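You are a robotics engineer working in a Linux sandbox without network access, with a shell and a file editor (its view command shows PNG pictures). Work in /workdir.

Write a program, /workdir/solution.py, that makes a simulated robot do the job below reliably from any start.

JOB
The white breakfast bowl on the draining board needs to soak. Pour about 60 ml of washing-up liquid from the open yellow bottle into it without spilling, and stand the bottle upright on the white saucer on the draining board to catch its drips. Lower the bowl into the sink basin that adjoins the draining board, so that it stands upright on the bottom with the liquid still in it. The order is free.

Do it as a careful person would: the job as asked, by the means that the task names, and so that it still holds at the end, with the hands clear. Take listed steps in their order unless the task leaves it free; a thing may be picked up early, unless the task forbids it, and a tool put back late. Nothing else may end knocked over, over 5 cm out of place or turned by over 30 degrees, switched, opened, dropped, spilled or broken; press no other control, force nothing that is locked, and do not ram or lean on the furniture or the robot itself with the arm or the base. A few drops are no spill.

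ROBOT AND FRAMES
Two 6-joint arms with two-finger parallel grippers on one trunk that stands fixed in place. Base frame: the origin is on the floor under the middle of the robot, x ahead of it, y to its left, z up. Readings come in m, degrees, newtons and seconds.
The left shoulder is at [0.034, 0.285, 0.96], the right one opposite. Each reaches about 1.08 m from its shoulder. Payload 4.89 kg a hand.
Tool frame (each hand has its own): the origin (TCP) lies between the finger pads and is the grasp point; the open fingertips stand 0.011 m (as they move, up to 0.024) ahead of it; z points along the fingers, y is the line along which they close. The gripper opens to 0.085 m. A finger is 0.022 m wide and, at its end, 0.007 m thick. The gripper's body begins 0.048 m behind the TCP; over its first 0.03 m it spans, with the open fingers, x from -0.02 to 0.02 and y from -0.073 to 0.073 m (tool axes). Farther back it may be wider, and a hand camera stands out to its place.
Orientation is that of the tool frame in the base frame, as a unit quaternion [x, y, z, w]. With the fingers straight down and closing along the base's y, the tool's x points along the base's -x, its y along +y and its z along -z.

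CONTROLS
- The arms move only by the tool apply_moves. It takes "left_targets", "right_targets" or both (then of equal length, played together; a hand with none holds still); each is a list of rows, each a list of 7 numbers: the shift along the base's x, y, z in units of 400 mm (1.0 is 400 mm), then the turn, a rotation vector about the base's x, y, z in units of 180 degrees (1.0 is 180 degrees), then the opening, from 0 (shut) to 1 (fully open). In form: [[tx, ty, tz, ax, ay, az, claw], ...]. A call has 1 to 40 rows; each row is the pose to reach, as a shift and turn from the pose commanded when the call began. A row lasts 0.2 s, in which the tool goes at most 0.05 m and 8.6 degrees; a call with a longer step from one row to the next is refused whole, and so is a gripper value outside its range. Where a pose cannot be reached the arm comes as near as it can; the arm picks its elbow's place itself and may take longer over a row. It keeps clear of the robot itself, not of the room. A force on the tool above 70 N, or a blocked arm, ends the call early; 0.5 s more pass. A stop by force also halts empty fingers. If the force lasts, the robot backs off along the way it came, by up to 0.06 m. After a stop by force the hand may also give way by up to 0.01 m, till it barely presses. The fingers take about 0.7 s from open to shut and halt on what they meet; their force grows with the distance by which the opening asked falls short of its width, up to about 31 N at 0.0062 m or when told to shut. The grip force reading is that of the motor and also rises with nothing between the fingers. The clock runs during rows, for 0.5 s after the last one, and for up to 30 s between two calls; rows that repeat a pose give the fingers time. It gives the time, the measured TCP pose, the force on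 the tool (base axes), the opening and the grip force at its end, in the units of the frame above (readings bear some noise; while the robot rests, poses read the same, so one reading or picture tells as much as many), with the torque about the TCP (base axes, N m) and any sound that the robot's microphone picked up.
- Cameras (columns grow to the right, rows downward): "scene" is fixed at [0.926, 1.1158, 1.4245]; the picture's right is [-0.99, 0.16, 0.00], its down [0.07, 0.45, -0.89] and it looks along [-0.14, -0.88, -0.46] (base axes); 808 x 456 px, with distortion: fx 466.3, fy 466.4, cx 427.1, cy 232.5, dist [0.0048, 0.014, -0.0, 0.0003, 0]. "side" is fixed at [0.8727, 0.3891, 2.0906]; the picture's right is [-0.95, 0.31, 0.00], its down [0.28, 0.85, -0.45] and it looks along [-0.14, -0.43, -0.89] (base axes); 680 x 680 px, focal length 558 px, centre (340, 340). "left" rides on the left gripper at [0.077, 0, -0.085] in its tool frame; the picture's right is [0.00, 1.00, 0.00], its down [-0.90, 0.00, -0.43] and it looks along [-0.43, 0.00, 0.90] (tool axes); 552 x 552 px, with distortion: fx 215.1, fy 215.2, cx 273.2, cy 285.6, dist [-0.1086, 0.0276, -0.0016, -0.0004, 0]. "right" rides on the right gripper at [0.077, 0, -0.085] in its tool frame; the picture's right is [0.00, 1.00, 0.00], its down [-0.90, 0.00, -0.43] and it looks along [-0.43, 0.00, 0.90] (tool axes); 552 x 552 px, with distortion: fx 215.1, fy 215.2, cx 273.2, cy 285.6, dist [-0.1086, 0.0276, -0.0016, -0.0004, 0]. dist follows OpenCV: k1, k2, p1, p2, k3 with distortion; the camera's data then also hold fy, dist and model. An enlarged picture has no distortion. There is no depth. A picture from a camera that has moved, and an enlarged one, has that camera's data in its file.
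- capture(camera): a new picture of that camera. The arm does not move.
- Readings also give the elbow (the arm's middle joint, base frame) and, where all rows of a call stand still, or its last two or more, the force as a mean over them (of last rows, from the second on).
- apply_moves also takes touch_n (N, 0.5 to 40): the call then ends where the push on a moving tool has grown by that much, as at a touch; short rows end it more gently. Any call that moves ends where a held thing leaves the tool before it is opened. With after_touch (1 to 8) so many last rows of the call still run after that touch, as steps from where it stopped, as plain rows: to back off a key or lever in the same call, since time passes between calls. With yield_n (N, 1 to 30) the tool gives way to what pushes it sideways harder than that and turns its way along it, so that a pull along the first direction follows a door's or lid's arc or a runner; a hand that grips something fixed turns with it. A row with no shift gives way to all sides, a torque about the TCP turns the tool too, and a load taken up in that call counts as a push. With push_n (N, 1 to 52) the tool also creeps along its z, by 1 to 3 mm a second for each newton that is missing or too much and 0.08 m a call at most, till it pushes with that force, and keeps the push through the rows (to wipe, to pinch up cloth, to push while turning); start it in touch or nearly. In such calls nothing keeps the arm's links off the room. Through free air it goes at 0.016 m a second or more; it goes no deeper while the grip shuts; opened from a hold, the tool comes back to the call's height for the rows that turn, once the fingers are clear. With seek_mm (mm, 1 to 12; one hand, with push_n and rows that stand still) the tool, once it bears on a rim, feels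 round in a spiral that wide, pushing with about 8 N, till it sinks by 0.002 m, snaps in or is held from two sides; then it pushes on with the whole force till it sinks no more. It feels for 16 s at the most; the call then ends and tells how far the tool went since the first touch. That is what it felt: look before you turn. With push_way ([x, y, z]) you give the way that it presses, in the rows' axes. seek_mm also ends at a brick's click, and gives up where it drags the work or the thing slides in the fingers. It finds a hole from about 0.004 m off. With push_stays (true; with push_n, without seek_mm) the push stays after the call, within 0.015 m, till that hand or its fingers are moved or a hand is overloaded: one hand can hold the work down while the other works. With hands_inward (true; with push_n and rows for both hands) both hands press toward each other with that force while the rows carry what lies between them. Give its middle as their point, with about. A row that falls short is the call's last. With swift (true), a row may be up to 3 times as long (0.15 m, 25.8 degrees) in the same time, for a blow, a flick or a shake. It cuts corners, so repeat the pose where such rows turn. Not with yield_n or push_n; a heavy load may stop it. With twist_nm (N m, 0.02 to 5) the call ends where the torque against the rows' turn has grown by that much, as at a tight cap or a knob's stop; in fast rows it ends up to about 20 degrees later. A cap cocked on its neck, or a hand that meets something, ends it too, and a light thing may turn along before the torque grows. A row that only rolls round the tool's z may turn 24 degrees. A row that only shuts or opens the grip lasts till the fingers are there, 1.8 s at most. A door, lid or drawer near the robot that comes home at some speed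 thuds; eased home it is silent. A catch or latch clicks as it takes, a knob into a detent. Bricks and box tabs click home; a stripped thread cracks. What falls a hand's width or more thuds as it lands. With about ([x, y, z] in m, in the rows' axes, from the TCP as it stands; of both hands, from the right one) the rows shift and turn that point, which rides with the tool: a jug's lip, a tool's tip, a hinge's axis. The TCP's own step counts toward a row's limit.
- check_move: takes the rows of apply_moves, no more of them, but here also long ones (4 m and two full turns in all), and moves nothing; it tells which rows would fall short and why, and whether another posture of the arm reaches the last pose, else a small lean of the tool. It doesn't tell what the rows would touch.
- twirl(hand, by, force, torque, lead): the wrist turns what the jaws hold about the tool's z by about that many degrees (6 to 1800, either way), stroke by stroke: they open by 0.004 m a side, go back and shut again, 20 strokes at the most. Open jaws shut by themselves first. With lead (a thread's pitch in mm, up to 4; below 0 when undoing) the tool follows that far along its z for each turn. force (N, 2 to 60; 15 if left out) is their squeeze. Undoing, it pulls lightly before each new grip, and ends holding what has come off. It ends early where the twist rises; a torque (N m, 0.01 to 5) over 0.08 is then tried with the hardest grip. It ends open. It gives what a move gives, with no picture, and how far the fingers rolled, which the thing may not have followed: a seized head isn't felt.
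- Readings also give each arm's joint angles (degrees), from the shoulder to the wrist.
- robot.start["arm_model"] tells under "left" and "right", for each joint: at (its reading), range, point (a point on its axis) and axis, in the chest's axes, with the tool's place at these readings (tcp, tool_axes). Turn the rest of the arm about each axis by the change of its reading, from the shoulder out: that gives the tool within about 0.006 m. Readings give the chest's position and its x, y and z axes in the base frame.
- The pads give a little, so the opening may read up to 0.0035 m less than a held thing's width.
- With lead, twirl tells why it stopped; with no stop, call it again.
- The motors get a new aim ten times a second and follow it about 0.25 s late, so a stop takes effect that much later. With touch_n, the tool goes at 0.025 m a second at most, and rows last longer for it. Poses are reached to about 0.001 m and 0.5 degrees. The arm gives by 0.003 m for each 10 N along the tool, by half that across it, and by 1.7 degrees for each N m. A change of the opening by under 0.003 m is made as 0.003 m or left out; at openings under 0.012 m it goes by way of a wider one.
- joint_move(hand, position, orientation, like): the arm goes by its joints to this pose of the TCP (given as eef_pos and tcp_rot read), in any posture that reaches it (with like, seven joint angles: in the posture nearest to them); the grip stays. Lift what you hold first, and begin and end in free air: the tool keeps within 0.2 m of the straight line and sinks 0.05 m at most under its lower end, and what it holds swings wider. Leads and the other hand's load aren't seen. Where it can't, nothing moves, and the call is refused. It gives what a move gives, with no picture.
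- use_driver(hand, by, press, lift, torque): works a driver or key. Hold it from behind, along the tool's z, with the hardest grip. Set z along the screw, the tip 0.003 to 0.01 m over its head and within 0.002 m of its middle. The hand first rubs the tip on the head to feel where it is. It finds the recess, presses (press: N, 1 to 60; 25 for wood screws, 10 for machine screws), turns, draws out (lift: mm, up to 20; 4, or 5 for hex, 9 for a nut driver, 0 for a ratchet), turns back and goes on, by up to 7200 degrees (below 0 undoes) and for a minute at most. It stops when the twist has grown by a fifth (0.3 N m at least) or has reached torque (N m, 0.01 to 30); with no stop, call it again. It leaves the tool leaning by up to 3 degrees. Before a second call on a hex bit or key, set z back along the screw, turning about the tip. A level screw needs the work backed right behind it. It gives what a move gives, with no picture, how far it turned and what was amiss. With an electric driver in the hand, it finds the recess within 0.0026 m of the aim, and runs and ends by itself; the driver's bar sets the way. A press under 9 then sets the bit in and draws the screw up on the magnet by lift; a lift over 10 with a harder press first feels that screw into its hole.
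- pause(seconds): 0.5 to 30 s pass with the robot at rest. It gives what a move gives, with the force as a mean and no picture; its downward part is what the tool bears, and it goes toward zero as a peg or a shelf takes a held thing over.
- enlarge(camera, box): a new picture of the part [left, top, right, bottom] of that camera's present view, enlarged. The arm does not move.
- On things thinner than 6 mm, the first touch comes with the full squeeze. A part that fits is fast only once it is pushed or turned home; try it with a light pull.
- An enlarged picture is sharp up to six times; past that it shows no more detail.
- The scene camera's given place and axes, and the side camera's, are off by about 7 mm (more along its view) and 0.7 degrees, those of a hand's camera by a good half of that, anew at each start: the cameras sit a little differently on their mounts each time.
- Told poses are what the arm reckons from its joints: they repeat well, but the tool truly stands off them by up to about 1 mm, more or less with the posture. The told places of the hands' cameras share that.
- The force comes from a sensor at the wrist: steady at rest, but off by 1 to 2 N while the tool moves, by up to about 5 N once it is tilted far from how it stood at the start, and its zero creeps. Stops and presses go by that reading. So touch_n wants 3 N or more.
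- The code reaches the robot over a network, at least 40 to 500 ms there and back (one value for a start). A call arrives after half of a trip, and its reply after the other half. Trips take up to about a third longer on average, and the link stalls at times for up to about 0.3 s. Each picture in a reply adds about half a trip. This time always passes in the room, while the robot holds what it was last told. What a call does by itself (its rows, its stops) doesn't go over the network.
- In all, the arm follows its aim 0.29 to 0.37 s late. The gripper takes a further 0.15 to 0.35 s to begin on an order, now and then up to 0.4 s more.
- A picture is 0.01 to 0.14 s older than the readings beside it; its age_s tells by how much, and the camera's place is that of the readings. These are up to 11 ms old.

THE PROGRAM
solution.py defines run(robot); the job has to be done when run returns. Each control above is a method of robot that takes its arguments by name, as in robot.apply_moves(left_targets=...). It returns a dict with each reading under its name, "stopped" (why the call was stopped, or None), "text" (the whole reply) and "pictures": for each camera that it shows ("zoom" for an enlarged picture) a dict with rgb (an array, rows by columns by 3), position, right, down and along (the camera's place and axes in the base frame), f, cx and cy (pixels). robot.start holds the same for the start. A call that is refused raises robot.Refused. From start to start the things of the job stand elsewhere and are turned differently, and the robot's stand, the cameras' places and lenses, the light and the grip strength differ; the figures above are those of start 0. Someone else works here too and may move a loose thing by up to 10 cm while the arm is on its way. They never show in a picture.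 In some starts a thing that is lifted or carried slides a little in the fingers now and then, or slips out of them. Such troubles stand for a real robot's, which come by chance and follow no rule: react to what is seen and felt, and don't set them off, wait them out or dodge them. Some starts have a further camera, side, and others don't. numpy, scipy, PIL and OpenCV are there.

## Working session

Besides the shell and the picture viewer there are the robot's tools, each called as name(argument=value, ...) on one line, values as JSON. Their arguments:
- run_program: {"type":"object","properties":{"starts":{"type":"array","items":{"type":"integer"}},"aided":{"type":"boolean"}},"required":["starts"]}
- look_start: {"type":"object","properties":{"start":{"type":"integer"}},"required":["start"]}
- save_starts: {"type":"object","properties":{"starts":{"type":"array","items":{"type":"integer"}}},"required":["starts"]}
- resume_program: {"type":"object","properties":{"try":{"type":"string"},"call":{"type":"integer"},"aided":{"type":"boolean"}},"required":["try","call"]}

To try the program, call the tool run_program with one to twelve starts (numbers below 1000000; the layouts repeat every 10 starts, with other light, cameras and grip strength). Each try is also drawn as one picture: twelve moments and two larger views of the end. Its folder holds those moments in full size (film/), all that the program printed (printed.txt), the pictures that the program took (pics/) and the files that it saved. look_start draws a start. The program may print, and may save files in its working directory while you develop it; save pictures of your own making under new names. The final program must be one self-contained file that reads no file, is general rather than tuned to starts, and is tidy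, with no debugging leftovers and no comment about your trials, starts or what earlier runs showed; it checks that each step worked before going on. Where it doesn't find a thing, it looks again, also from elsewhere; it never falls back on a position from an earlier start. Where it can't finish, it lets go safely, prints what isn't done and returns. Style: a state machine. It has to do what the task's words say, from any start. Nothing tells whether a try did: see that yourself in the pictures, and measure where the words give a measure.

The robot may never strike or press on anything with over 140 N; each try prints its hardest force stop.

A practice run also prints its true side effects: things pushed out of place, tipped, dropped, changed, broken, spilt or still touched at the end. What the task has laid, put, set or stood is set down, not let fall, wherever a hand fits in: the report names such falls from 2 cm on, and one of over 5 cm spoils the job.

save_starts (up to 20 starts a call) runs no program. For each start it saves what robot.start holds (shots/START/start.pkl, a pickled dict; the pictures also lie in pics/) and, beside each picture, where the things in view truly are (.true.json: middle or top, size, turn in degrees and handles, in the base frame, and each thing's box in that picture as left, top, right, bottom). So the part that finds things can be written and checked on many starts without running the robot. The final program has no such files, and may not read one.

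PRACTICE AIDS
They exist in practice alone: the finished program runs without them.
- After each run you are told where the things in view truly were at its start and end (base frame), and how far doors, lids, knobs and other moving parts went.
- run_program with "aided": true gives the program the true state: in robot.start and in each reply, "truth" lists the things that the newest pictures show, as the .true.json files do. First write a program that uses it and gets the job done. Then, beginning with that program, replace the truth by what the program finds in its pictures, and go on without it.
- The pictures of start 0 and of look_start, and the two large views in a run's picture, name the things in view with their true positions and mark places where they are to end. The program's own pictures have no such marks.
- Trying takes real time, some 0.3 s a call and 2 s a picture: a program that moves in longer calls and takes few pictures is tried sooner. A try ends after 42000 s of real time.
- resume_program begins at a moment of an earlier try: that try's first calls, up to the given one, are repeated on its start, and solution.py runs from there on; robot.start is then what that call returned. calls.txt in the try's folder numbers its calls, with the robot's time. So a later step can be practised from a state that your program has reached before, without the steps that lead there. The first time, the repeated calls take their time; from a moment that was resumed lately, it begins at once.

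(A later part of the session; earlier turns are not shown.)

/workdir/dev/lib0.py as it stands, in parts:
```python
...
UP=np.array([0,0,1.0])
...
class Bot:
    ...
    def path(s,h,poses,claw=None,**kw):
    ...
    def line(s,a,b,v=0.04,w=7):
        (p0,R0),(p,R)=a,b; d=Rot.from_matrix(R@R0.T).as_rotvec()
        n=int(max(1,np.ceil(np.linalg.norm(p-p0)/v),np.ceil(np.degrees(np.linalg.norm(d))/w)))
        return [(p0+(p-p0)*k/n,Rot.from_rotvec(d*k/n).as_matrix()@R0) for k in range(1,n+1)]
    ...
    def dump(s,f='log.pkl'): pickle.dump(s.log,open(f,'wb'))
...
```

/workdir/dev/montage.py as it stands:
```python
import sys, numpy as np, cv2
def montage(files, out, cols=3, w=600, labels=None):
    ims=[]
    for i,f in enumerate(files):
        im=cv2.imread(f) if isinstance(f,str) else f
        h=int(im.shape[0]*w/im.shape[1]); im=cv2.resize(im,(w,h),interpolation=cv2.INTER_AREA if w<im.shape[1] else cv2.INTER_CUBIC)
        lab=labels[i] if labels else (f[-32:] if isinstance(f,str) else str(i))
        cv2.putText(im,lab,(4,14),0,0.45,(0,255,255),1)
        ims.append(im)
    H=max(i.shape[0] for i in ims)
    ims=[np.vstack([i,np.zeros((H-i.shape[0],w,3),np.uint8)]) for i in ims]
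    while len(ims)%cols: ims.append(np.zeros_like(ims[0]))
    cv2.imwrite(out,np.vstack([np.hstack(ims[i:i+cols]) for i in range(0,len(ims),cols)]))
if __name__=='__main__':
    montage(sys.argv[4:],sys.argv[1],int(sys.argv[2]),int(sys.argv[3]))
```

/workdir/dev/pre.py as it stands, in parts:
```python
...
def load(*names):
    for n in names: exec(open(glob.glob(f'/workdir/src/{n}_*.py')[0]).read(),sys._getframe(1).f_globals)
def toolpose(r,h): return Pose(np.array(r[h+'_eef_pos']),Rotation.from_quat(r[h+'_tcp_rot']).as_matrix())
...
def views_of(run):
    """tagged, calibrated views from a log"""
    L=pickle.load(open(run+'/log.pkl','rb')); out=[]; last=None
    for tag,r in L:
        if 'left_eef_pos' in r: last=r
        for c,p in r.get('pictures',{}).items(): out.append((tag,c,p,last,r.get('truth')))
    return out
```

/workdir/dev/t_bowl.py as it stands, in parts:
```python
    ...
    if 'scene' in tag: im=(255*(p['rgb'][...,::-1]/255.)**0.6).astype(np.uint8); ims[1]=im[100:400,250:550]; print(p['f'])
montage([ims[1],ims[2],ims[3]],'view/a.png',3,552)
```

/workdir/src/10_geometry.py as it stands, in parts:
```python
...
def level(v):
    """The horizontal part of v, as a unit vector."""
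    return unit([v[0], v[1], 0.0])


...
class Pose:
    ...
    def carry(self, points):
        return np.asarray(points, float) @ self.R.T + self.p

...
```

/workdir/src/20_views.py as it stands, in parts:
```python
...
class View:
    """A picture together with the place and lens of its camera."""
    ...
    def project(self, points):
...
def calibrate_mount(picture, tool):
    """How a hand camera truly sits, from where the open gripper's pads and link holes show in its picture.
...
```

run_program(starts=[10,11,12,13,14,16,17,19], aided=true)

```text
start 10: the program ran to its end; ended at 158 s after 91 calls; force stops 0; side effects: none; picture: runs/009_start10/film.png
truly, at the start (base frame, m): washing-up liquid bottle middle [0.928, -0.38, 1.03], turned 13.0 degrees; breakfast bowl middle [0.697, -0.044, 0.913], turned -72.0 degrees; saucer middle [0.983, -0.074, 0.888], turned -105.0 degrees; right sink bowl top [0.885, 0.365, 0.56], turned -90.0 degrees
truly, at the end (base frame, m): washing-up liquid bottle middle [0.986, -0.073, 1.037], turned 43.0 degrees; breakfast bowl middle [0.79, 0.252, 0.592], turned -169.0 degrees; saucer middle [0.983, -0.074, 0.888], turned -105.0 degrees; right sink bowl top [0.885, 0.365, 0.56], turned -90.0 degrees
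932, 1.182]} [ 0.6973 -0.2337  1.0597] [-0.8, -1.4, -9.1] [0.31, -0.44, 0.1]
saucer moved [0. 0. 0.]
off [ 0.0042  0.003  -0.012 ]
STOP move stopped in row 10 (right hand): the force on the tool changed by as much as was asked; the commanded pose now lies on the row's line, as far along as the tool got
touch stopped in row 10 (right hand): the force on the tool changed by as much as was asked; the commanded pose now lies on the row's line, as far along as the tool got [ 0.0003 -0.0003 -0.0003] [0.48 0.36 2.3 ] {'name': 'washing-up liquid bottle', 'centre': [0.983, -0.074, 1.038], 'size': [0.078, 0.078, 0.298], 'yaw': 43.0, 'tilt': 1, 'foot_top_z': [0.888, 1.187]}
placed {'name': 'washing-up liquid bottle', 'centre': [0.986, -0.073, 1.037], 'size': [0.078, 0.078, 0.298], 'yaw': 43.0, 'tilt': 0, 'foot_top_z': [0.888, 1.186]} {'name': 'saucer', 'centre': [0.983, -0.074, 0.888], 'size': [0.136, 0.136, 0.016], 'yaw': -105.0, 'tilt': 0, 'foot_top_z': [0.88, 0.896]}
bowl moved [0. 0. 0.]
bowl moved [0. 0. 0.]
bowl grip 0.0067 30.8 [-0.16  0.08  0.01] {'name': 'breakfast bowl', 'centre': [0.698, -0.045, 0.915], 'size': [0.136, 0.129, 0.064], 'yaw': -72.0, 'tilt': 3, 'foot_top_z': [0.879, 0.951]}
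bowl lift [ 0.13  0.   -3.03] 0.0067 {'name': 'breakfast bowl', 'centre': [0.699, -0.044, 0.975], 'size': [0.136, 0.129, 0.064], 'yaw': -72.0, 'tilt': 3, 'foot_top_z': [0.938, 1.012]} [ 0.697 -0.044  0.913]
low {'name': 'breakfast bowl', 'centre': [0.79, 0.253, 0.624], 'size': [0.136, 0.129, 0.064], 'yaw': -171.0, 'tilt': 3, 'foot_top_z': [0.587, 0.661]} [0.79  0.255 0.622] [-6.7, 74.9, 0.0, 41.4, 91.2, 71.5, -56.0]
STOP move stopped in row 13 (left hand): the force on the tool changed by as much as was asked; the commanded pose now lies on the row's line, as far along as the tool got
touch stopped in row 13 (left hand): the force on the tool changed by as much as was asked; the commanded pose now lies on the row's line, as far along as the tool got [0.8345 0.2991 0.6163] [0.26 0.47 0.12] [0.08, -0.01, -0.05] {'name': 'breakfast bowl', 'centre': [0.79, 0.254, 0.594], 'size': [0.136, 0.129, 0.064], 'yaw': -171.0, 'tilt': 3, 'foot_top_z': [0.557, 0.631]}
released {'name': 'breakfast bowl', 'centre': [0.79, 0.252, 0.592], 'size': [0.136, 0.129, 0.064], 'yaw': -169.0, 'tilt': 0, 'foot_top_z': [0.56, 0.624]}
end {'name': 'breakfast bowl', 'centre': [0.79, 0.252, 0.592], 'size': [0.136, 0.129, 0.064], 'yaw': -169.0, 'tilt': 0, 'foot_top_z': [0.56, 0.624]} real 485.0396614074707

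start 11: the program ran to its end; ended at 149 s after 91 calls; force stops 0; side effects: none; picture: runs/009_start11/film.png
truly, at the start (base frame, m): washing-up liquid bottle middle [0.701, -0.257, 1.03], turned 79.0 degrees; breakfast bowl middle [0.733, -0.097, 0.914], turned 25.0 degrees; saucer middle [0.999, -0.219, 0.89], turned 104.0 degrees; right sink bowl top [0.885, 0.365, 0.56], turned -90.0 degrees
truly, at the end (base frame, m): washing-up liquid bottle middle [0.998, -0.218, 1.039], turned 85.0 degrees; breakfast bowl middle [0.786, 0.257, 0.592], turned -78.0 degrees; saucer middle [0.999, -0.219, 0.89], turned 104.0 degrees; right sink bowl top [0.885, 0.365, 0.56], turned -90.0 degrees
_z': [0.932, 1.187]} [ 0.7331 -0.2866  1.0592] [0.0, 4.2, -10.5] [0.49, -0.53, -0.63]
saucer moved [0. 0. 0.]
off [ 0.0043  0.0013 -0.0002]
STOP move stopped in row 10 (right hand): the force on the tool changed by as much as was asked; the commanded pose now lies on the row's line, as far along as the tool got
touch stopped in row 10 (right hand): the force on the tool changed by as much as was asked; the commanded pose now lies on the row's line, as far along as the tool got [0.0001 0.0002 0.0009] [-0.04  0.34  2.36] {'name': 'washing-up liquid bottle', 'centre': [1.0, -0.219, 1.039], 'size': [0.078, 0.078, 0.298], 'yaw': 85.0, 'tilt': 3, 'foot_top_z': [0.888, 1.19]}
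placed {'name': 'washing-up liquid bottle', 'centre': [0.998, -0.218, 1.039], 'size': [0.078, 0.078, 0.298], 'yaw': 85.0, 'tilt': 3, 'foot_top_z': [0.888, 1.19]} {'name': 'saucer', 'centre': [0.999, -0.219, 0.89], 'size': [0.136, 0.136, 0.016], 'yaw': 104.0, 'tilt': 3, 'foot_top_z': [0.878, 0.902]}
bowl moved [0. 0. 0.]
bowl moved [0. 0. 0.]
bowl grip 0.0044 34.3 [ 0.64  0.14 -0.08] {'name': 'breakfast bowl', 'centre': [0.729, -0.1, 0.915], 'size': [0.136, 0.129, 0.064], 'yaw': 19.0, 'tilt': 4, 'foot_top_z': [0.878, 0.951]}
bowl lift [ 0.57  0.   -3.21] 0.0044 {'name': 'breakfast bowl', 'centre': [0.729, -0.1, 0.976], 'size': [0.136, 0.129, 0.064], 'yaw': 19.0, 'tilt': 4, 'foot_top_z': [0.938, 1.013]} [ 0.733 -0.097  0.914]
low {'name': 'breakfast bowl', 'centre': [0.786, 0.258, 0.623], 'size': [0.136, 0.129, 0.064], 'yaw': -79.0, 'tilt': 4, 'foot_top_z': [0.587, 0.66]} [0.79  0.255 0.622] [-6.6, 74.8, 0.0, 41.5, 91.3, 71.9, -55.9]
STOP move stopped in row 13 (left hand): the force on the tool changed by as much as was asked; the commanded pose now lies on the row's line, as far along as the tool got
touch stopped in row 13 (left hand): the force on the tool changed by as much as was asked; the commanded pose now lies on the row's line, as far along as the tool got [0.834  0.2989 0.6174] [ 0.3   0.52 -0.03] [-0.03, -0.17, 0.07] {'name': 'breakfast bowl', 'centre': [0.786, 0.258, 0.595], 'size': [0.136, 0.129, 0.064], 'yaw': -79.0, 'tilt': 4, 'foot_top_z': [0.558, 0.632]}
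released {'name': 'breakfast bowl', 'centre': [0.786, 0.257, 0.592], 'size': [0.136, 0.129, 0.064], 'yaw': -78.0, 'tilt': 0, 'foot_top_z': [0.56, 0.624]}
end {'name': 'breakfast bowl', 'centre': [0.786, 0.257, 0.592], 'size': [0.136, 0.129, 0.064], 'yaw': -78.0, 'tilt': 0, 'foot_top_z': [0.56, 0.624]} real 450.8788092136383

start 12: the program ran to its end; ended at 128 s after 91 calls; force stops 0; side effects: none; picture: runs/009_start12/film.png
truly, at the start (base frame, m): washing-up liquid bottle middle [0.791, -0.27, 1.029], turned -5.0 degrees; breakfast bowl middle [0.726, -0.137, 0.914], turned 4.0 degrees; saucer middle [0.942, -0.116, 0.888], turned -172.0 degrees; right sink bowl top [0.885, 0.365, 0.56], turned -90.0 degrees
truly, at the end (base frame, m): washing-up liquid bottle middle [0.947, -0.113, 1.037], turned 10.0 degrees; breakfast bowl middle [0.792, 0.25, 0.592], turned -84.0 degrees; saucer middle [0.942, -0.116, 0.888], turned -172.0 degrees; right sink bowl top [0.885, 0.365, 0.56], turned -90.0 degrees; sink standpipe middle [1.242, 0.217, 1.016], turned -90.0 degrees; sink standpipe middle [1.242, 0.15, 1.016], turned -90.0 degrees
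 [0.928, 1.179]} [ 0.7259 -0.3268  1.0594] [-1.6, 0.8, -4.7] [0.39, 0.14, -0.3]
saucer moved [0. 0. 0.]
off [ 0.0035  0.0012 -0.0096]
STOP move stopped in row 10 (right hand): the force on the tool changed by as much as was asked; the commanded pose now lies on the row's line, as far along as the tool got
touch stopped in row 10 (right hand): the force on the tool changed by as much as was asked; the commanded pose now lies on the row's line, as far along as the tool got [ 0.0002 -0.0001  0.0003] [ 0.77 -0.28  2.62] {'name': 'washing-up liquid bottle', 'centre': [0.942, -0.116, 1.038], 'size': [0.078, 0.078, 0.298], 'yaw': 10.0, 'tilt': 3, 'foot_top_z': [0.887, 1.189]}
placed {'name': 'washing-up liquid bottle', 'centre': [0.947, -0.113, 1.037], 'size': [0.078, 0.078, 0.298], 'yaw': 10.0, 'tilt': 0, 'foot_top_z': [0.888, 1.187]} {'name': 'saucer', 'centre': [0.942, -0.116, 0.888], 'size': [0.136, 0.136, 0.016], 'yaw': -172.0, 'tilt': 0, 'foot_top_z': [0.88, 0.896]}
bowl moved [0. 0. 0.]
bowl moved [0. 0. 0.]
bowl grip 0.0048 33.7 [ 0.15 -0.76 -0.14] {'name': 'breakfast bowl', 'centre': [0.73, -0.134, 0.916], 'size': [0.136, 0.129, 0.064], 'yaw': 10.0, 'tilt': 4, 'foot_top_z': [0.878, 0.954]}
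bowl lift [ 0.78 -0.41 -3.33] 0.0048 {'name': 'breakfast bowl', 'centre': [0.731, -0.135, 0.975], 'size': [0.136, 0.129, 0.064], 'yaw': 11.0, 'tilt': 4, 'foot_top_z': [0.938, 1.013]} [ 0.726 -0.137  0.914]
low {'name': 'breakfast bowl', 'centre': [0.794, 0.25, 0.621], 'size': [0.136, 0.129, 0.064], 'yaw': -83.0, 'tilt': 3, 'foot_top_z': [0.585, 0.656]} [0.79  0.255 0.622] [-6.7, 74.7, 0.0, 41.8, 91.6, 71.5, -55.8]
STOP move stopped in row 13 (left hand): the force on the tool changed by as much as was asked; the commanded pose now lies on the row's line, as far along as the tool got
touch stopped in row 13 (left hand): the force on the tool changed by as much as was asked; the commanded pose now lies on the row's line, as far along as the tool got [0.8346 0.2992 0.6187] [-0.16  0.45 -0.07] [0.03, -0.24, 0.07] {'name': 'breakfast bowl', 'centre': [0.794, 0.25, 0.594], 'size': [0.136, 0.129, 0.064], 'yaw': -83.0, 'tilt': 3, 'foot_top_z': [0.559, 0.63]}
released {'name': 'breakfast bowl', 'centre': [0.792, 0.25, 0.592], 'size': [0.136, 0.129, 0.064], 'yaw': -84.0, 'tilt': 0, 'foot_top_z': [0.56, 0.624]}
end {'name': 'breakfast bowl', 'centre': [0.792, 0.25, 0.592], 'size': [0.136, 0.129, 0.064], 'yaw': -84.0, 'tilt': 0, 'foot_top_z': [0.56, 0.624]} real 427.0593509674072

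start 13: the program ran to its end; ended at 154 s after 91 calls; force stops 0; side effects: none; picture: runs/009_start13/film.png
truly, at the start (base frame, m): washing-up liquid bottle middle [0.911, -0.429, 1.031], turned 170.0 degrees; breakfast bowl middle [0.724, -0.108, 0.914], turned -58.0 degrees; saucer middle [0.997, -0.202, 0.89], turned 82.0 degrees; right sink bowl top [0.885, 0.315, 0.56], turned -90.0 degrees
truly, at the end (base frame, m): washing-up liquid bottle middle [0.983, -0.204, 1.039], turned -169.0 degrees; breakfast bowl middle [0.79, 0.2, 0.592], turned -152.0 degrees; saucer middle [0.997, -0.202, 0.89], turned 82.0 degrees; right sink bowl top [0.885, 0.315, 0.56], turned -90.0 degrees
truly, parts that move: sink tap spout turns from -75 (shut) to 75 (open) degrees: -24 at the start, -24 to -24 on the way, -24 at the end
0.94, 1.181]} [ 0.7243 -0.2976  1.0599] [-0.9, 0.8, -4.4] [0.29, 0.02, -0.02]
saucer moved [0. 0. 0.]
off [0.0048 0.001  0.0007]
STOP move stopped in row 9 (right hand): the force on the tool changed by as much as was asked; the commanded pose now lies on the row's line, as far along as the tool got
touch stopped in row 9 (right hand): the force on the tool changed by as much as was asked; the commanded pose now lies on the row's line, as far along as the tool got [ 0.0004 -0.0004  0.0029] [-0.16 -0.35  0.58] {'name': 'washing-up liquid bottle', 'centre': [0.997, -0.202, 1.041], 'size': [0.078, 0.078, 0.298], 'yaw': -169.0, 'tilt': 4, 'foot_top_z': [0.889, 1.193]}
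placed {'name': 'washing-up liquid bottle', 'centre': [0.983, -0.204, 1.039], 'size': [0.078, 0.078, 0.298], 'yaw': -169.0, 'tilt': 1, 'foot_top_z': [0.889, 1.189]} {'name': 'saucer', 'centre': [0.997, -0.202, 0.89], 'size': [0.136, 0.136, 0.016], 'yaw': 82.0, 'tilt': 2, 'foot_top_z': [0.878, 0.901]}
bowl moved [0. 0. 0.]
bowl moved [0. 0. 0.]
bowl grip 0.0032 24.9 [-0.18  0.49 -0.02] {'name': 'breakfast bowl', 'centre': [0.726, -0.107, 0.915], 'size': [0.136, 0.129, 0.064], 'yaw': -56.0, 'tilt': 4, 'foot_top_z': [0.878, 0.952]}
bowl lift [ 0.49 -0.09 -3.29] 0.0032 {'name': 'breakfast bowl', 'centre': [0.726, -0.106, 0.976], 'size': [0.136, 0.129, 0.064], 'yaw': -56.0, 'tilt': 4, 'foot_top_z': [0.938, 1.014]} [ 0.724 -0.108  0.914]
low {'name': 'breakfast bowl', 'centre': [0.791, 0.202, 0.625], 'size': [0.136, 0.129, 0.064], 'yaw': -153.0, 'tilt': 4, 'foot_top_z': [0.587, 0.663]} [0.79  0.205 0.622] [-3.3, 75.2, 0.0, 40.9, 92.3, 70.2, -52.6]
STOP move stopped in row 13 (left hand): the force on the tool changed by as much as was asked; the commanded pose now lies on the row's line, as far along as the tool got
touch stopped in row 13 (left hand): the force on the tool changed by as much as was asked; the commanded pose now lies on the row's line, as far along as the tool got [0.8332 0.2486 0.6174] [-0.02  0.21 -0.06] [-0.03, -0.14, 0.1] {'name': 'breakfast bowl', 'centre': [0.79, 0.202, 0.594], 'size': [0.136, 0.129, 0.064], 'yaw': -153.0, 'tilt': 4, 'foot_top_z': [0.556, 0.633]}
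released {'name': 'breakfast bowl', 'centre': [0.79, 0.2, 0.592], 'size': [0.136, 0.129, 0.064], 'yaw': -152.0, 'tilt': 0, 'foot_top_z': [0.56, 0.624]}
end {'name': 'breakfast bowl', 'centre': [0.79, 0.2, 0.592], 'size': [0.136, 0.129, 0.064], 'yaw': -152.0, 'tilt': 0, 'foot_top_z': [0.56, 0.624]} real 464.0869424343109

start 14: the program ran to its end; ended at 125 s after 91 calls; force stops 0; side effects: none; picture: runs/009_start14/film.png
truly, at the start (base frame, m): washing-up liquid bottle middle [0.784, -0.221, 1.029], turned 53.0 degrees; breakfast bowl middle [0.787, -0.012, 0.912], turned -143.0 degrees; saucer middle [0.989, -0.165, 0.889], turned 53.0 degrees; right sink bowl top [0.885, 0.365, 0.56], turned -90.0 degrees
truly, at the end (base frame, m): washing-up liquid bottle middle [0.984, -0.164, 1.038], turned 59.0 degrees; breakfast bowl middle [0.786, 0.254, 0.592], turned 110.0 degrees; saucer middle [0.989, -0.165, 0.889], turned 53.0 degrees; right sink bowl top [0.885, 0.365, 0.56], turned -90.0 degrees
.93, 1.19]} [ 0.7869 -0.202   1.0602] [-3.5, -3.0, -2.5] [0.32, 0.37, 0.42]
saucer moved [0. 0. 0.]
off [ 0.0041  0.0006 -0.0007]
STOP move stopped in row 10 (right hand): the force on the tool changed by as much as was asked; the commanded pose now lies on the row's line, as far along as the tool got
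touch stopped in row 10 (right hand): the force on the tool changed by as much as was asked; the commanded pose now lies on the row's line, as far along as the tool got [0.0003 0.0001 0.0012] [ 0.31 -0.09  0.74] {'name': 'washing-up liquid bottle', 'centre': [0.99, -0.165, 1.039], 'size': [0.078, 0.078, 0.298], 'yaw': 60.0, 'tilt': 0, 'foot_top_z': [0.89, 1.189]}
placed {'name': 'washing-up liquid bottle', 'centre': [0.984, -0.164, 1.038], 'size': [0.078, 0.078, 0.298], 'yaw': 59.0, 'tilt': 2, 'foot_top_z': [0.887, 1.189]} {'name': 'saucer', 'centre': [0.989, -0.165, 0.889], 'size': [0.136, 0.136, 0.016], 'yaw': 53.0, 'tilt': 2, 'foot_top_z': [0.878, 0.901]}
bowl moved [0. 0. 0.]
bowl moved [0. 0. 0.]
bowl grip 0.0065 23.3 [ 0.19 -0.15 -0.29] {'name': 'breakfast bowl', 'centre': [0.786, -0.015, 0.915], 'size': [0.136, 0.129, 0.064], 'yaw': -146.0, 'tilt': 3, 'foot_top_z': [0.879, 0.951]}
bowl lift [-0.01  0.2  -3.24] 0.0065 {'name': 'breakfast bowl', 'centre': [0.786, -0.014, 0.975], 'size': [0.136, 0.129, 0.064], 'yaw': -146.0, 'tilt': 3, 'foot_top_z': [0.939, 1.012]} [ 0.787 -0.012  0.912]
low {'name': 'breakfast bowl', 'centre': [0.787, 0.256, 0.624], 'size': [0.136, 0.129, 0.064], 'yaw': 110.0, 'tilt': 3, 'foot_top_z': [0.587, 0.662]} [0.79  0.255 0.622] [-6.7, 74.9, 0.0, 41.5, 91.1, 71.5, -55.8]
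STOP move stopped in row 13 (left hand): the force on the tool changed by as much as was asked; the commanded pose now lies on the row's line, as far along as the tool got
touch stopped in row 13 (left hand): the force on the tool changed by as much as was asked; the commanded pose now lies on the row's line, as far along as the tool got [0.8331 0.2986 0.6159] [-0.3   0.29 -0.18] [0.17, -0.22, 0.04] {'name': 'breakfast bowl', 'centre': [0.787, 0.255, 0.594], 'size': [0.136, 0.129, 0.064], 'yaw': 110.0, 'tilt': 4, 'foot_top_z': [0.557, 0.631]}
released {'name': 'breakfast bowl', 'centre': [0.786, 0.254, 0.592], 'size': [0.136, 0.129, 0.064], 'yaw': 110.0, 'tilt': 0, 'foot_top_z': [0.56, 0.624]}
end {'name': 'breakfast bowl', 'centre': [0.786, 0.254, 0.592], 'size': [0.136, 0.129, 0.064], 'yaw': 110.0, 'tilt': 0, 'foot_top_z': [0.56, 0.624]} real 375.9751946926117

start 16: the program ran to its end; ended at 126 s after 91 calls; force stops 0; side effects: none; picture: runs/009_start16/film.png
truly, at the start (base frame, m): washing-up liquid bottle middle [0.697, -0.336, 1.03], turned -38.0 degrees; breakfast bowl middle [0.739, -0.029, 0.914], turned 104.0 degrees; saucer middle [0.973, -0.075, 0.888], turned 63.0 degrees; right sink bowl top [0.885, 0.365, 0.56], turned -90.0 degrees
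truly, at the end (base frame, m): washing-up liquid bottle middle [0.976, -0.074, 1.037], turned -17.0 degrees; breakfast bowl middle [0.788, 0.256, 0.592], turned 0.0 degrees; saucer middle [0.973, -0.075, 0.888], turned 63.0 degrees; right sink bowl top [0.885, 0.365, 0.56], turned -90.0 degrees
 1.189]} [ 0.739  -0.2194  1.0593] [-1.0, 1.0, -4.3] [0.38, 0.41, -0.24]
saucer moved [0. 0. 0.]
off [ 0.004   0.0033 -0.0005]
STOP move stopped in row 10 (right hand): the force on the tool changed by as much as was asked; the commanded pose now lies on the row's line, as far along as the tool got
touch stopped in row 10 (right hand): the force on the tool changed by as much as was asked; the commanded pose now lies on the row's line, as far along as the tool got [0.     0.0002 0.    ] [0.55 0.31 2.76] {'name': 'washing-up liquid bottle', 'centre': [0.973, -0.075, 1.038], 'size': [0.078, 0.078, 0.298], 'yaw': -18.0, 'tilt': 1, 'foot_top_z': [0.887, 1.188]}
placed {'name': 'washing-up liquid bottle', 'centre': [0.976, -0.074, 1.037], 'size': [0.078, 0.078, 0.298], 'yaw': -17.0, 'tilt': 0, 'foot_top_z': [0.888, 1.186]} {'name': 'saucer', 'centre': [0.973, -0.075, 0.888], 'size': [0.136, 0.136, 0.016], 'yaw': 63.0, 'tilt': 0, 'foot_top_z': [0.88, 0.896]}
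bowl moved [0. 0. 0.]
bowl moved [-0.088 -0.01  -0.002]
bowl grip 0.0061 18.8 [0.04 0.21 0.18] {'name': 'breakfast bowl', 'centre': [0.649, -0.042, 0.913], 'size': [0.136, 0.129, 0.064], 'yaw': 100.0, 'tilt': 3, 'foot_top_z': [0.878, 0.948]}
bowl lift [ 0.5   0.23 -3.17] 0.0061 {'name': 'breakfast bowl', 'centre': [0.649, -0.042, 0.974], 'size': [0.136, 0.129, 0.064], 'yaw': 99.0, 'tilt': 3, 'foot_top_z': [0.939, 1.009]} [ 0.651 -0.039  0.912]
low {'name': 'breakfast bowl', 'centre': [0.788, 0.257, 0.624], 'size': [0.136, 0.129, 0.064], 'yaw': -2.0, 'tilt': 3, 'foot_top_z': [0.588, 0.659]} [0.79  0.255 0.622] [-6.8, 74.7, 0.0, 41.9, 91.6, 71.3, -55.9]
STOP move stopped in row 13 (left hand): the force on the tool changed by as much as was asked; the commanded pose now lies on the row's line, as far along as the tool got
touch stopped in row 13 (left hand): the force on the tool changed by as much as was asked; the commanded pose now lies on the row's line, as far along as the tool got [0.8342 0.2993 0.6161] [ 0.59  0.07 -0.46] [-0.01, -0.13, -0.03] {'name': 'breakfast bowl', 'centre': [0.788, 0.257, 0.594], 'size': [0.136, 0.129, 0.064], 'yaw': -1.0, 'tilt': 4, 'foot_top_z': [0.557, 0.632]}
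released {'name': 'breakfast bowl', 'centre': [0.788, 0.256, 0.592], 'size': [0.136, 0.129, 0.064], 'yaw': 0.0, 'tilt': 0, 'foot_top_z': [0.56, 0.624]}
end {'name': 'breakfast bowl', 'centre': [0.788, 0.256, 0.592], 'size': [0.136, 0.129, 0.064], 'yaw': 0.0, 'tilt': 0, 'foot_top_z': [0.56, 0.624]} real 399.81569504737854

start 17: the program ran to its end; ended at 140 s after 91 calls; force stops 0; side effects: none; picture: runs/009_start17/film.png
truly, at the start (base frame, m): washing-up liquid bottle middle [0.783, -0.403, 1.029], turned 96.0 degrees; breakfast bowl middle [0.774, -0.119, 0.913], turned -141.0 degrees; saucer middle [1.009, -0.137, 0.89], turned -34.0 degrees; right sink bowl top [0.885, 0.365, 0.56], turned -90.0 degrees
truly, at the end (base frame, m): washing-up liquid bottle middle [1.0, -0.138, 1.039], turned 118.0 degrees; breakfast bowl middle [0.79, 0.254, 0.592], turned 121.0 degrees; saucer middle [1.009, -0.137, 0.89], turned -34.0 degrees; right sink bowl top [0.885, 0.365, 0.56], turned -90.0 degrees
 [0.94, 1.179]} [ 0.7748 -0.3092  1.0603] [3.9, -1.8, -2.3] [0.36, 0.56, 0.26]
saucer moved [0. 0. 0.]
off [ 0.0039  0.0016 -0.0002]
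STOP move stopped in row 10 (right hand): the force on the tool changed by as much as was asked; the commanded pose now lies on the row's line, as far along as the tool got
touch stopped in row 10 (right hand): the force on the tool changed by as much as was asked; the commanded pose now lies on the row's line, as far along as the tool got [ 0.0005 -0.0002  0.0021] [0.46 0.37 1.09] {'name': 'washing-up liquid bottle', 'centre': [1.009, -0.137, 1.04], 'size': [0.078, 0.078, 0.298], 'yaw': 118.0, 'tilt': 1, 'foot_top_z': [0.89, 1.189]}
placed {'name': 'washing-up liquid bottle', 'centre': [1.0, -0.138, 1.039], 'size': [0.078, 0.078, 0.298], 'yaw': 118.0, 'tilt': 3, 'foot_top_z': [0.887, 1.19]} {'name': 'saucer', 'centre': [1.009, -0.137, 0.89], 'size': [0.136, 0.136, 0.016], 'yaw': -34.0, 'tilt': 3, 'foot_top_z': [0.877, 0.903]}
bowl moved [0. 0. 0.]
bowl moved [0. 0. 0.]
bowl grip 0.0065 34.5 [-0.61 -0.07 -0.55] {'name': 'breakfast bowl', 'centre': [0.774, -0.118, 0.918], 'size': [0.136, 0.129, 0.064], 'yaw': -140.0, 'tilt': 3, 'foot_top_z': [0.882, 0.953]}
bowl lift [-0.2   0.11 -3.8 ] 0.0065 {'name': 'breakfast bowl', 'centre': [0.774, -0.118, 0.977], 'size': [0.136, 0.129, 0.064], 'yaw': -140.0, 'tilt': 3, 'foot_top_z': [0.941, 1.013]} [ 0.774 -0.119  0.913]
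low {'name': 'breakfast bowl', 'centre': [0.791, 0.254, 0.626], 'size': [0.136, 0.129, 0.064], 'yaw': 122.0, 'tilt': 3, 'foot_top_z': [0.591, 0.661]} [0.79  0.255 0.622] [-6.7, 74.6, 0.0, 41.9, 91.6, 71.7, -55.7]
STOP move stopped in row 14 (left hand): the force on the tool changed by as much as was asked; the commanded pose now lies on the row's line, as far along as the tool got
touch stopped in row 14 (left hand): the force on the tool changed by as much as was asked; the commanded pose now lies on the row's line, as far along as the tool got [0.8337 0.2991 0.6144] [ 0.33 -0.23  0.05] [0.19, -0.09, -0.08] {'name': 'breakfast bowl', 'centre': [0.791, 0.254, 0.594], 'size': [0.136, 0.129, 0.064], 'yaw': 122.0, 'tilt': 3, 'foot_top_z': [0.558, 0.629]}
released {'name': 'breakfast bowl', 'centre': [0.79, 0.254, 0.592], 'size': [0.136, 0.129, 0.064], 'yaw': 121.0, 'tilt': 0, 'foot_top_z': [0.56, 0.624]}
end {'name': 'breakfast bowl', 'centre': [0.79, 0.254, 0.592], 'size': [0.136, 0.129, 0.064], 'yaw': 121.0, 'tilt': 0, 'foot_top_z': [0.56, 0.624]} real 427.266704082489

start 19: the program ran to its end; ended at 153 s after 91 calls; force stops 0; side effects: none; picture: runs/009_start19/film.png
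truly, at the start (base frame, m): washing-up liquid bottle middle [0.761, -0.462, 1.031], turned -145.0 degrees; breakfast bowl middle [0.706, -0.264, 0.913], turned 115.0 degrees; saucer middle [0.954, -0.194, 0.888], turned 45.0 degrees; right sink bowl top [0.885, 0.315, 0.56], turned -90.0 degrees
truly, at the end (base frame, m): washing-up liquid bottle middle [0.948, -0.195, 1.037], turned -118.0 degrees; breakfast bowl middle [0.789, 0.201, 0.592], turned 29.0 degrees; saucer middle [0.954, -0.194, 0.888], turned 45.0 degrees; right sink bowl top [0.885, 0.315, 0.56], turned -90.0 degrees
truly, parts that move: sink tap spout turns from -75 (shut) to 75 (open) degrees: -24 at the start, -24 to -24 on the way, -24 at the end
929, 1.19]} [ 0.7059 -0.454   1.0601] [-1.6, 0.5, -4.2] [0.36, 0.28, -0.04]
saucer moved [0. 0. 0.]
off [ 0.004   0.0014 -0.0016]
STOP move stopped in row 10 (right hand): the force on the tool changed by as much as was asked; the commanded pose now lies on the row's line, as far along as the tool got
touch stopped in row 10 (right hand): the force on the tool changed by as much as was asked; the commanded pose now lies on the row's line, as far along as the tool got [-0.0001  0.0004 -0.0004] [ 0.7  -0.06  1.02] {'name': 'washing-up liquid bottle', 'centre': [0.954, -0.193, 1.038], 'size': [0.078, 0.078, 0.298], 'yaw': -119.0, 'tilt': 3, 'foot_top_z': [0.887, 1.19]}
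placed {'name': 'washing-up liquid bottle', 'centre': [0.948, -0.195, 1.037], 'size': [0.078, 0.078, 0.298], 'yaw': -118.0, 'tilt': 0, 'foot_top_z': [0.888, 1.186]} {'name': 'saucer', 'centre': [0.954, -0.194, 0.888], 'size': [0.136, 0.136, 0.016], 'yaw': 45.0, 'tilt': 0, 'foot_top_z': [0.88, 0.896]}
bowl moved [0. 0. 0.]
bowl moved [0. 0. 0.]
bowl grip 0.0031 32.2 [-0.27  0.05 -0.24] {'name': 'breakfast bowl', 'centre': [0.707, -0.264, 0.916], 'size': [0.136, 0.129, 0.064], 'yaw': 116.0, 'tilt': 4, 'foot_top_z': [0.877, 0.955]}
bowl lift [-0.11  0.13 -2.94] 0.0031 {'name': 'breakfast bowl', 'centre': [0.707, -0.264, 0.976], 'size': [0.136, 0.129, 0.064], 'yaw': 116.0, 'tilt': 5, 'foot_top_z': [0.937, 1.015]} [ 0.706 -0.264  0.913]
low {'name': 'breakfast bowl', 'centre': [0.789, 0.202, 0.621], 'size': [0.136, 0.129, 0.064], 'yaw': 27.0, 'tilt': 4, 'foot_top_z': [0.582, 0.66]} [0.79  0.205 0.622] [-3.4, 75.5, 0.0, 40.3, 91.7, 70.1, -52.8]
STOP move stopped in row 12 (left hand): the force on the tool changed by as much as was asked; the commanded pose now lies on the row's line, as far along as the tool got
touch stopped in row 12 (left hand): the force on the tool changed by as much as was asked; the commanded pose now lies on the row's line, as far along as the tool got [0.8342 0.2493 0.62  ] [ 0.07 -0.11 -0.28] [0.44, 0.02, -0.21] {'name': 'breakfast bowl', 'centre': [0.789, 0.202, 0.595], 'size': [0.136, 0.129, 0.064], 'yaw': 27.0, 'tilt': 5, 'foot_top_z': [0.556, 0.634]}
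released {'name': 'breakfast bowl', 'centre': [0.789, 0.201, 0.592], 'size': [0.136, 0.129, 0.064], 'yaw': 29.0, 'tilt': 0, 'foot_top_z': [0.56, 0.624]}
end {'name': 'breakfast bowl', 'centre': [0.789, 0.201, 0.592], 'size': [0.136, 0.129, 0.064], 'yaw': 29.0, 'tilt': 0, 'foot_top_z': [0.56, 0.624]} real 473.4911091327667
```

```bash
cd /workdir; for s in 10 11 12 13 14 16 17 19; do echo "== $s"; grep -E "^(bottle moved|grip|WEIGHT|tilted|bowl moved|saucer moved|SOUND|short|off)" runs/009_start$s/printed.txt | sed -e "s/'name': 'washing-up liquid bottle', //; s/'size': \[0.078, 0.078, 0.298\], //" | grep -v "moved \[0. 0. 0.\]$" | cut -c1-220; done
```

```text
== 10
bottle moved [0. 0. 0.] {'centre': [0.928, -0.38, 1.03], 'yaw': 13.0, 'tilt': 1, 'foot_top_z': [0.879, 1.18]}
grip 0.0731 30.5 {'centre': [0.928, -0.379, 1.03], 'yaw': 13.0, 'tilt': 1, 'foot_top_z': [0.879, 1.18]}
WEIGHT [-0.08  0.2  -6.81] [-0.08  0.14 -6.53] {'centre': [0.932, -0.379, 1.129], 'yaw': 14.0, 'tilt': 1, 'foot_top_z': [0.979, 1.28]} [ 0.9281 -0.3803  1.1296]
bowl moved [0. 0. 0.] {'centre': [0.702, -0.214, 1.125], 'yaw': 15.0, 'tilt': 0, 'foot_top_z': [0.975, 1.274]} [ 0.6974 -0.2143  1.1298]
tilted {'centre': [0.702, -0.238, 1.057], 'yaw': 8.0, 'tilt': 55, 'foot_top_z': [0.932, 1.182]} [ 0.6973 -0.2337  1.0597] [-0.8, -1.4, -9.1] [0.31, -0.44, 0.1]
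off [ 0.0042  0.003  -0.012 ]
== 11
bottle moved [0. 0. 0.] {'centre': [0.701, -0.257, 1.03], 'yaw': 79.0, 'tilt': 3, 'foot_top_z': [0.879, 1.181]}
grip 0.0736 36.6 {'centre': [0.701, -0.257, 1.03], 'yaw': 80.0, 'tilt': 3, 'foot_top_z': [0.879, 1.181]}
WEIGHT [ 0.02  0.25 -6.71] [ 0.03  0.1  -6.84] {'centre': [0.706, -0.256, 1.129], 'yaw': 80.0, 'tilt': 3, 'foot_top_z': [0.979, 1.28]} [ 0.7007 -0.2575  1.1293]
bowl moved [0. 0. 0.] {'centre': [0.738, -0.268, 1.129], 'yaw': 65.0, 'tilt': 2, 'foot_top_z': [0.979, 1.28]} [ 0.7327 -0.2676  1.1295]
tilted {'centre': [0.738, -0.287, 1.059], 'yaw': 52.0, 'tilt': 56, 'foot_top_z': [0.932, 1.187]} [ 0.7331 -0.2866  1.0592] [0.0, 4.2, -10.5] [0.49, -0.53, -0.63]
off [ 0.0043  0.0013 -0.0002]
== 12
bottle moved [0. 0. 0.] {'centre': [0.791, -0.27, 1.029], 'yaw': -5.0, 'tilt': 0, 'foot_top_z': [0.88, 1.178]}
grip 0.0721 35.2 {'centre': [0.791, -0.27, 1.029], 'yaw': -5.0, 'tilt': 0, 'foot_top_z': [0.88, 1.178]}
WEIGHT [-0.01 -0.01 -7.68] [ 0.5   0.66 -6.71] {'centre': [0.795, -0.269, 1.129], 'yaw': -5.0, 'tilt': 0, 'foot_top_z': [0.98, 1.278]} [ 0.7912 -0.2701  1.1299]
bowl moved [0. 0. 0.] {'centre': [0.73, -0.307, 1.126], 'yaw': -16.0, 'tilt': 0, 'foot_top_z': [0.977, 1.275]} [ 0.7262 -0.3071  1.1296]
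tilted {'centre': [0.73, -0.335, 1.054], 'yaw': -7.0, 'tilt': 55, 'foot_top_z': [0.928, 1.179]} [ 0.7259 -0.3268  1.0594] [-1.6, 0.8, -4.7] [0.39, 0.14, -0.3]
off [ 0.0035  0.0012 -0.0096]
== 13
bottle moved [0. 0. 0.] {'centre': [0.911, -0.429, 1.031], 'yaw': 170.0, 'tilt': 4, 'foot_top_z': [0.879, 1.183]}
grip 0.0737 29.2 {'centre': [0.911, -0.429, 1.031], 'yaw': 170.0, 'tilt': 4, 'foot_top_z': [0.879, 1.183]}
WEIGHT [ 0.91  0.08 -5.04] [ 0.47 -0.38 -5.49] {'centre': [0.916, -0.429, 1.13], 'yaw': 170.0, 'tilt': 4, 'foot_top_z': [0.978, 1.282]} [ 0.9113 -0.4288  1.1298]
bowl moved [0. 0. 0.] {'centre': [0.729, -0.278, 1.131], 'yaw': 171.0, 'tilt': 4, 'foot_top_z': [0.979, 1.283]} [ 0.7241 -0.2779  1.1298]
tilted {'centre': [0.729, -0.298, 1.06], 'yaw': 171.0, 'tilt': 55, 'foot_top_z': [0.94, 1.181]} [ 0.7243 -0.2976  1.0599] [-0.9, 0.8, -4.4] [0.29, 0.02, -0.02]
off [0.0048 0.001  0.0007]
== 14
bottle moved [0. 0. 0.] {'centre': [0.784, -0.221, 1.029], 'yaw': 53.0, 'tilt': 0, 'foot_top_z': [0.88, 1.178]}
grip 0.0749 23.5 {'centre': [0.784, -0.221, 1.029], 'yaw': 53.0, 'tilt': 0, 'foot_top_z': [0.88, 1.178]}
WEIGHT [-0.37  0.07 -5.69] [ 0.31 -0.35 -5.88] {'centre': [0.789, -0.221, 1.129], 'yaw': 53.0, 'tilt': 0, 'foot_top_z': [0.98, 1.278]} [ 0.7842 -0.2212  1.1299]
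bowl moved [0. 0. 0.] {'centre': [0.792, -0.183, 1.129], 'yaw': 37.0, 'tilt': 0, 'foot_top_z': [0.98, 1.278]} [ 0.7873 -0.1818  1.1301]
tilted {'centre': [0.791, -0.204, 1.06], 'yaw': 23.0, 'tilt': 55, 'foot_top_z': [0.93, 1.19]} [ 0.7869 -0.202   1.0602] [-3.5, -3.0, -2.5] [0.32, 0.37, 0.42]
off [ 0.0041  0.0006 -0.0007]
== 16
bottle moved [0. 0. 0.] {'centre': [0.697, -0.336, 1.03], 'yaw': -38.0, 'tilt': 2, 'foot_top_z': [0.879, 1.18]}
grip 0.0733 19.3 {'centre': [0.697, -0.335, 1.03], 'yaw': -38.0, 'tilt': 1, 'foot_top_z': [0.879, 1.18]}
WEIGHT [ 0.42  0.   -7.01] [ 0.42 -0.38 -6.86] {'centre': [0.702, -0.335, 1.129], 'yaw': -38.0, 'tilt': 2, 'foot_top_z': [0.979, 1.279]} [ 0.6969 -0.3363  1.1292]
bowl moved [0. 0. 0.] {'centre': [0.744, -0.198, 1.129], 'yaw': -45.0, 'tilt': 1, 'foot_top_z': [0.979, 1.279]} [ 0.7388 -0.1991  1.1297]
tilted {'centre': [0.744, -0.218, 1.059], 'yaw': -29.0, 'tilt': 55, 'foot_top_z': [0.929, 1.189]} [ 0.739  -0.2194  1.0593] [-1.0, 1.0, -4.3] [0.38, 0.41, -0.24]
off [ 0.004   0.0033 -0.0005]
bowl moved [-0.088 -0.01  -0.002]
== 17
bottle moved [0. 0. 0.] {'centre': [0.783, -0.403, 1.029], 'yaw': 96.0, 'tilt': 1, 'foot_top_z': [0.88, 1.179]}
grip 0.0749 34.2 {'centre': [0.783, -0.403, 1.029], 'yaw': 96.0, 'tilt': 1, 'foot_top_z': [0.88, 1.179]}
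WEIGHT [-0.5  -0.19 -5.08] [-0.01  0.27 -4.94] {'centre': [0.787, -0.403, 1.129], 'yaw': 96.0, 'tilt': 1, 'foot_top_z': [0.98, 1.279]} [ 0.783  -0.4032  1.1296]
bowl moved [0. 0. 0.] {'centre': [0.778, -0.289, 1.129], 'yaw': 95.0, 'tilt': 1, 'foot_top_z': [0.979, 1.279]} [ 0.7744 -0.2886  1.1296]
tilted {'centre': [0.778, -0.31, 1.06], 'yaw': 98.0, 'tilt': 55, 'foot_top_z': [0.94, 1.179]} [ 0.7748 -0.3092  1.0603] [3.9, -1.8, -2.3] [0.36, 0.56, 0.26]
off [ 0.0039  0.0016 -0.0002]
== 19
bottle moved [0. 0. 0.] {'centre': [0.761, -0.462, 1.031], 'yaw': -145.0, 'tilt': 4, 'foot_top_z': [0.879, 1.183]}
grip 0.0753 35.8 {'centre': [0.761, -0.462, 1.031], 'yaw': -145.0, 'tilt': 4, 'foot_top_z': [0.879, 1.183]}
WEIGHT [ 0.03 -0.06 -6.33] [ 0.27  0.08 -6.2 ] {'centre': [0.766, -0.462, 1.128], 'yaw': -144.0, 'tilt': 3, 'foot_top_z': [0.977, 1.28]} [ 0.7615 -0.4619  1.1294]
bowl moved [0. 0. 0.] {'centre': [0.711, -0.434, 1.129], 'yaw': -140.0, 'tilt': 3, 'foot_top_z': [0.977, 1.28]} [ 0.7065 -0.4342  1.1296]
tilted {'centre': [0.711, -0.455, 1.059], 'yaw': -156.0, 'tilt': 55, 'foot_top_z': [0.929, 1.19]} [ 0.7059 -0.454   1.0601] [-1.6, 0.5, -4.2] [0.36, 0.28, -0.04]
off [ 0.004   0.0014 -0.0016]
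```

```bash
cd /workdir
cat > dev/data.py <<'EOF'
exec(open('/workdir/dev/pre.py').read()); load('10','20')
LINK_HOLES=np.array([[0.0176,s*y,z] for s in(-1,1) for y,z in((0.0305,-0.0573),(0.0247,-0.0641))])
RUNS=sorted(glob.glob('/workdir/runs/008_*')+glob.glob('/workdir/runs/009_*'))
def dataset(run):
    V=views_of(run); f=run+'/mounts.pkl'
    if not os.path.exists(f):
        M={}
        for h in('left','right'):
            ms=[calibrate_mount(p,toolpose(last,h)) for tag,c,p,last,tr in V if c==h and last[h+'_opening']>0.084][:3]
            print(run,h,[None if m is None else ((m.carry([0.077,0,-0.085])-[0.077,0,-0.085])*1e3).round(1) for m in ms])
            m=[m for m in ms if m is not None][0]; M[h]=(m.p,m.R)
        pickle.dump(M,open(f,'wb'))
    M={h:Pose(*m) for h,m in pickle.load(open(f,'rb')).items()}
    out={}; truth={}
    for tag,c,p,last,tr in V:
        w=tag.split(); h=w[1]
        for t in tr or []: truth[t['name']]=t
        v=View(p,toolpose(last,h),M[h]); v.truth=dict(truth); v.read=last
        out[('z' if w[0]=='zoom' else '')+h[0]+' '+' '.join(w[2:])]=v
    return out
BOT,BOWL,SAU,SINK='washing-up liquid bottle','breakfast bowl','saucer','right sink bowl'
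EOF
cat > dev/t_prof.py <<'EOF'
exec(open('/workdir/dev/data.py').read())
for r in RUNS: D=dataset(r)
print(D.keys())
D=dataset('/workdir/runs/009_start12')
# rectified picture of the bottle's axial plane
ims=[]
for k in('r near','r placed','l placed'):
    v=D[k]; t=v.truth[BOT]; c=np.array(t['centre']); c[2]=t['foot_top_z'][0]; print(t)
    s=np.cross(level(c-v.eye.p),UP)
    H,X=np.meshgrid(np.arange(0.32,-0.02,-0.0004),np.arange(-0.06,0.06,0.0004),indexing='ij')
    px=v.project(c+H[...,None]*UP+X[...,None]*s).astype(np.float32)
    im=cv2.remap(v.rgb,px[...,0],px[...,1],cv2.INTER_CUBIC).clip(0,255).astype(np.uint8)[...,::-1].copy()
    for h in np.arange(0,0.32,0.02):
        y=int((0.32-h)/0.0004); cv2.line(im,(0,y),(25,y),(0,0,255),1); cv2.putText(im,'%.2f'%h,(0,y-2),0,0.4,(0,255,255))
    ims.append(im)
cv2.imwrite('view/a.png',np.hstack(ims))
EOF
python3 dev/t_prof.py
```

```text
/workdir/runs/008_start5 left [array([ 2.2,  0.1, -1. ]), array([ 2.6,  0.1, -0.9]), array([ 2.6,  0. , -0.8])]
/workdir/runs/008_start5 right [array([-5.6,  1.5,  2.5]), array([-7. ,  2.4,  2.6]), array([-6. ,  1.9,  2.9])]
/workdir/runs/008_start8 left [array([-0.4, -0.1, -4.1]), array([-0. , -0.9, -4.8]), array([-0.1, -0.9, -4.9])]
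/workdir/runs/008_start8 right [array([-3.7,  0. ,  4.9]), array([-3.8, -0.1,  4.9]), array([-3.6,  0.1,  5. ])]
/workdir/runs/009_start10 left [array([-0.4,  3.1, -0.5]), array([ 0. ,  2.9, -1.1]), array([-0. ,  2.8, -0.9])]
/workdir/runs/009_start10 right [array([ 5.3,  0.4, -3.8]), array([ 3.9,  0.9, -3.7]), array([ 3.9,  0.8, -3.4])]
/workdir/runs/009_start11 left [array([ 2.7, -2. , -6.3]), array([ 3. , -2.4, -6.7]), array([ 3. , -2.4, -6.7])]
/workdir/runs/009_start11 right [array([ 2.7,  1.2, -7.5]), array([ 3.1,  1. , -8. ]), array([ 2.8,  1. , -7.9])]
/workdir/runs/009_start12 left [array([ 0.8,  1.8, -3.6]), array([ 0.8,  2.1, -3.8]), array([ 0.8,  2. , -3.7])]
/workdir/runs/009_start12 right [array([-1.1, -2.8,  2.3]), array([-1.1, -2.8,  2.2]), array([-2.2, -2.5,  2.2])]
/workdir/runs/009_start13 left [array([ 4.7, -3. , -1. ]), array([ 4.7, -3.2, -1. ]), array([ 4.4, -3.2, -0.8])]
/workdir/runs/009_start13 right [array([-1.2,  0.8, -5.2]), array([-1.3,  0.8, -5. ]), array([-1.4,  0.8, -5. ])]
/workdir/runs/009_start14 left [array([-4.5, -3.4, -6.2]), array([-4.4, -3.5, -6.6]), array([-4.3, -3.3, -6.6])]
/workdir/runs/009_start14 right [array([ 0.9, -0.9,  1.9]), array([ 0.5, -1.7,  2.1]), array([ 0.9, -1.4,  1.8])]
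/workdir/runs/009_start16 left [array([ 3.4, -1.7, 10.2]), array([ 3.8, -2. , 10.1]), array([ 3.9, -2.1, 10.1])]
/workdir/runs/009_start16 right [array([  1.2,  -1.9, -10.8]), array([  1.5,  -1.5, -10.5]), array([  1.1,  -1.7, -11. ])]
/workdir/runs/009_start17 left [array([-2.1, -1. ,  2. ]), array([-2.6, -1.4,  2. ]), array([-2.6, -1.4,  2. ])]
/workdir/runs/009_start17 right [array([-1.5,  1.1,  0.5]), array([-1.8,  1.1,  0.9]), array([-1.8,  1.4,  0.5])]
/workdir/runs/009_start19 left [array([-5.5,  1.8, -0.2]), array([-5.9,  1.4, -0.1]), array([-5.9,  1.4, -0.3])]
/workdir/runs/009_start19 right [array([ 4.6,  0.7, -2. ]), array([ 4.7,  0.3, -2.1]), array([ 4.8,  0.5, -1.9])]
dict_keys(['r survey', 'l basin', 'l survey', 'zl saucer', 'r far', 'r near', 'r around', 'r held', 'l held', 'l watch', 'zl bowl', 'r tilted', 'l tilted', 'l saucer', 'l over saucer', 'r placed', 'l placed', 'l bowl far', 'l bowl near', 'l bowl held', 'r bowl held', 'l over basin', 'l in basin', 'l end'])
{'name': 'washing-up liquid bottle', 'centre': [0.791, -0.27, 1.029], 'size': [0.078, 0.078, 0.298], 'yaw': -5.0, 'tilt': 0, 'foot_top_z': [0.88, 1.178]}
{'name': 'washing-up liquid bottle', 'centre': [0.947, -0.113, 1.037], 'size': [0.078, 0.078, 0.298], 'yaw': 10.0, 'tilt': 0, 'foot_top_z': [0.888, 1.187]}
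{'name': 'washing-up liquid bottle', 'centre': [0.947, -0.113, 1.037], 'size': [0.078, 0.078, 0.298], 'yaw': 10.0, 'tilt': 0, 'foot_top_z': [0.888, 1.187]}
```

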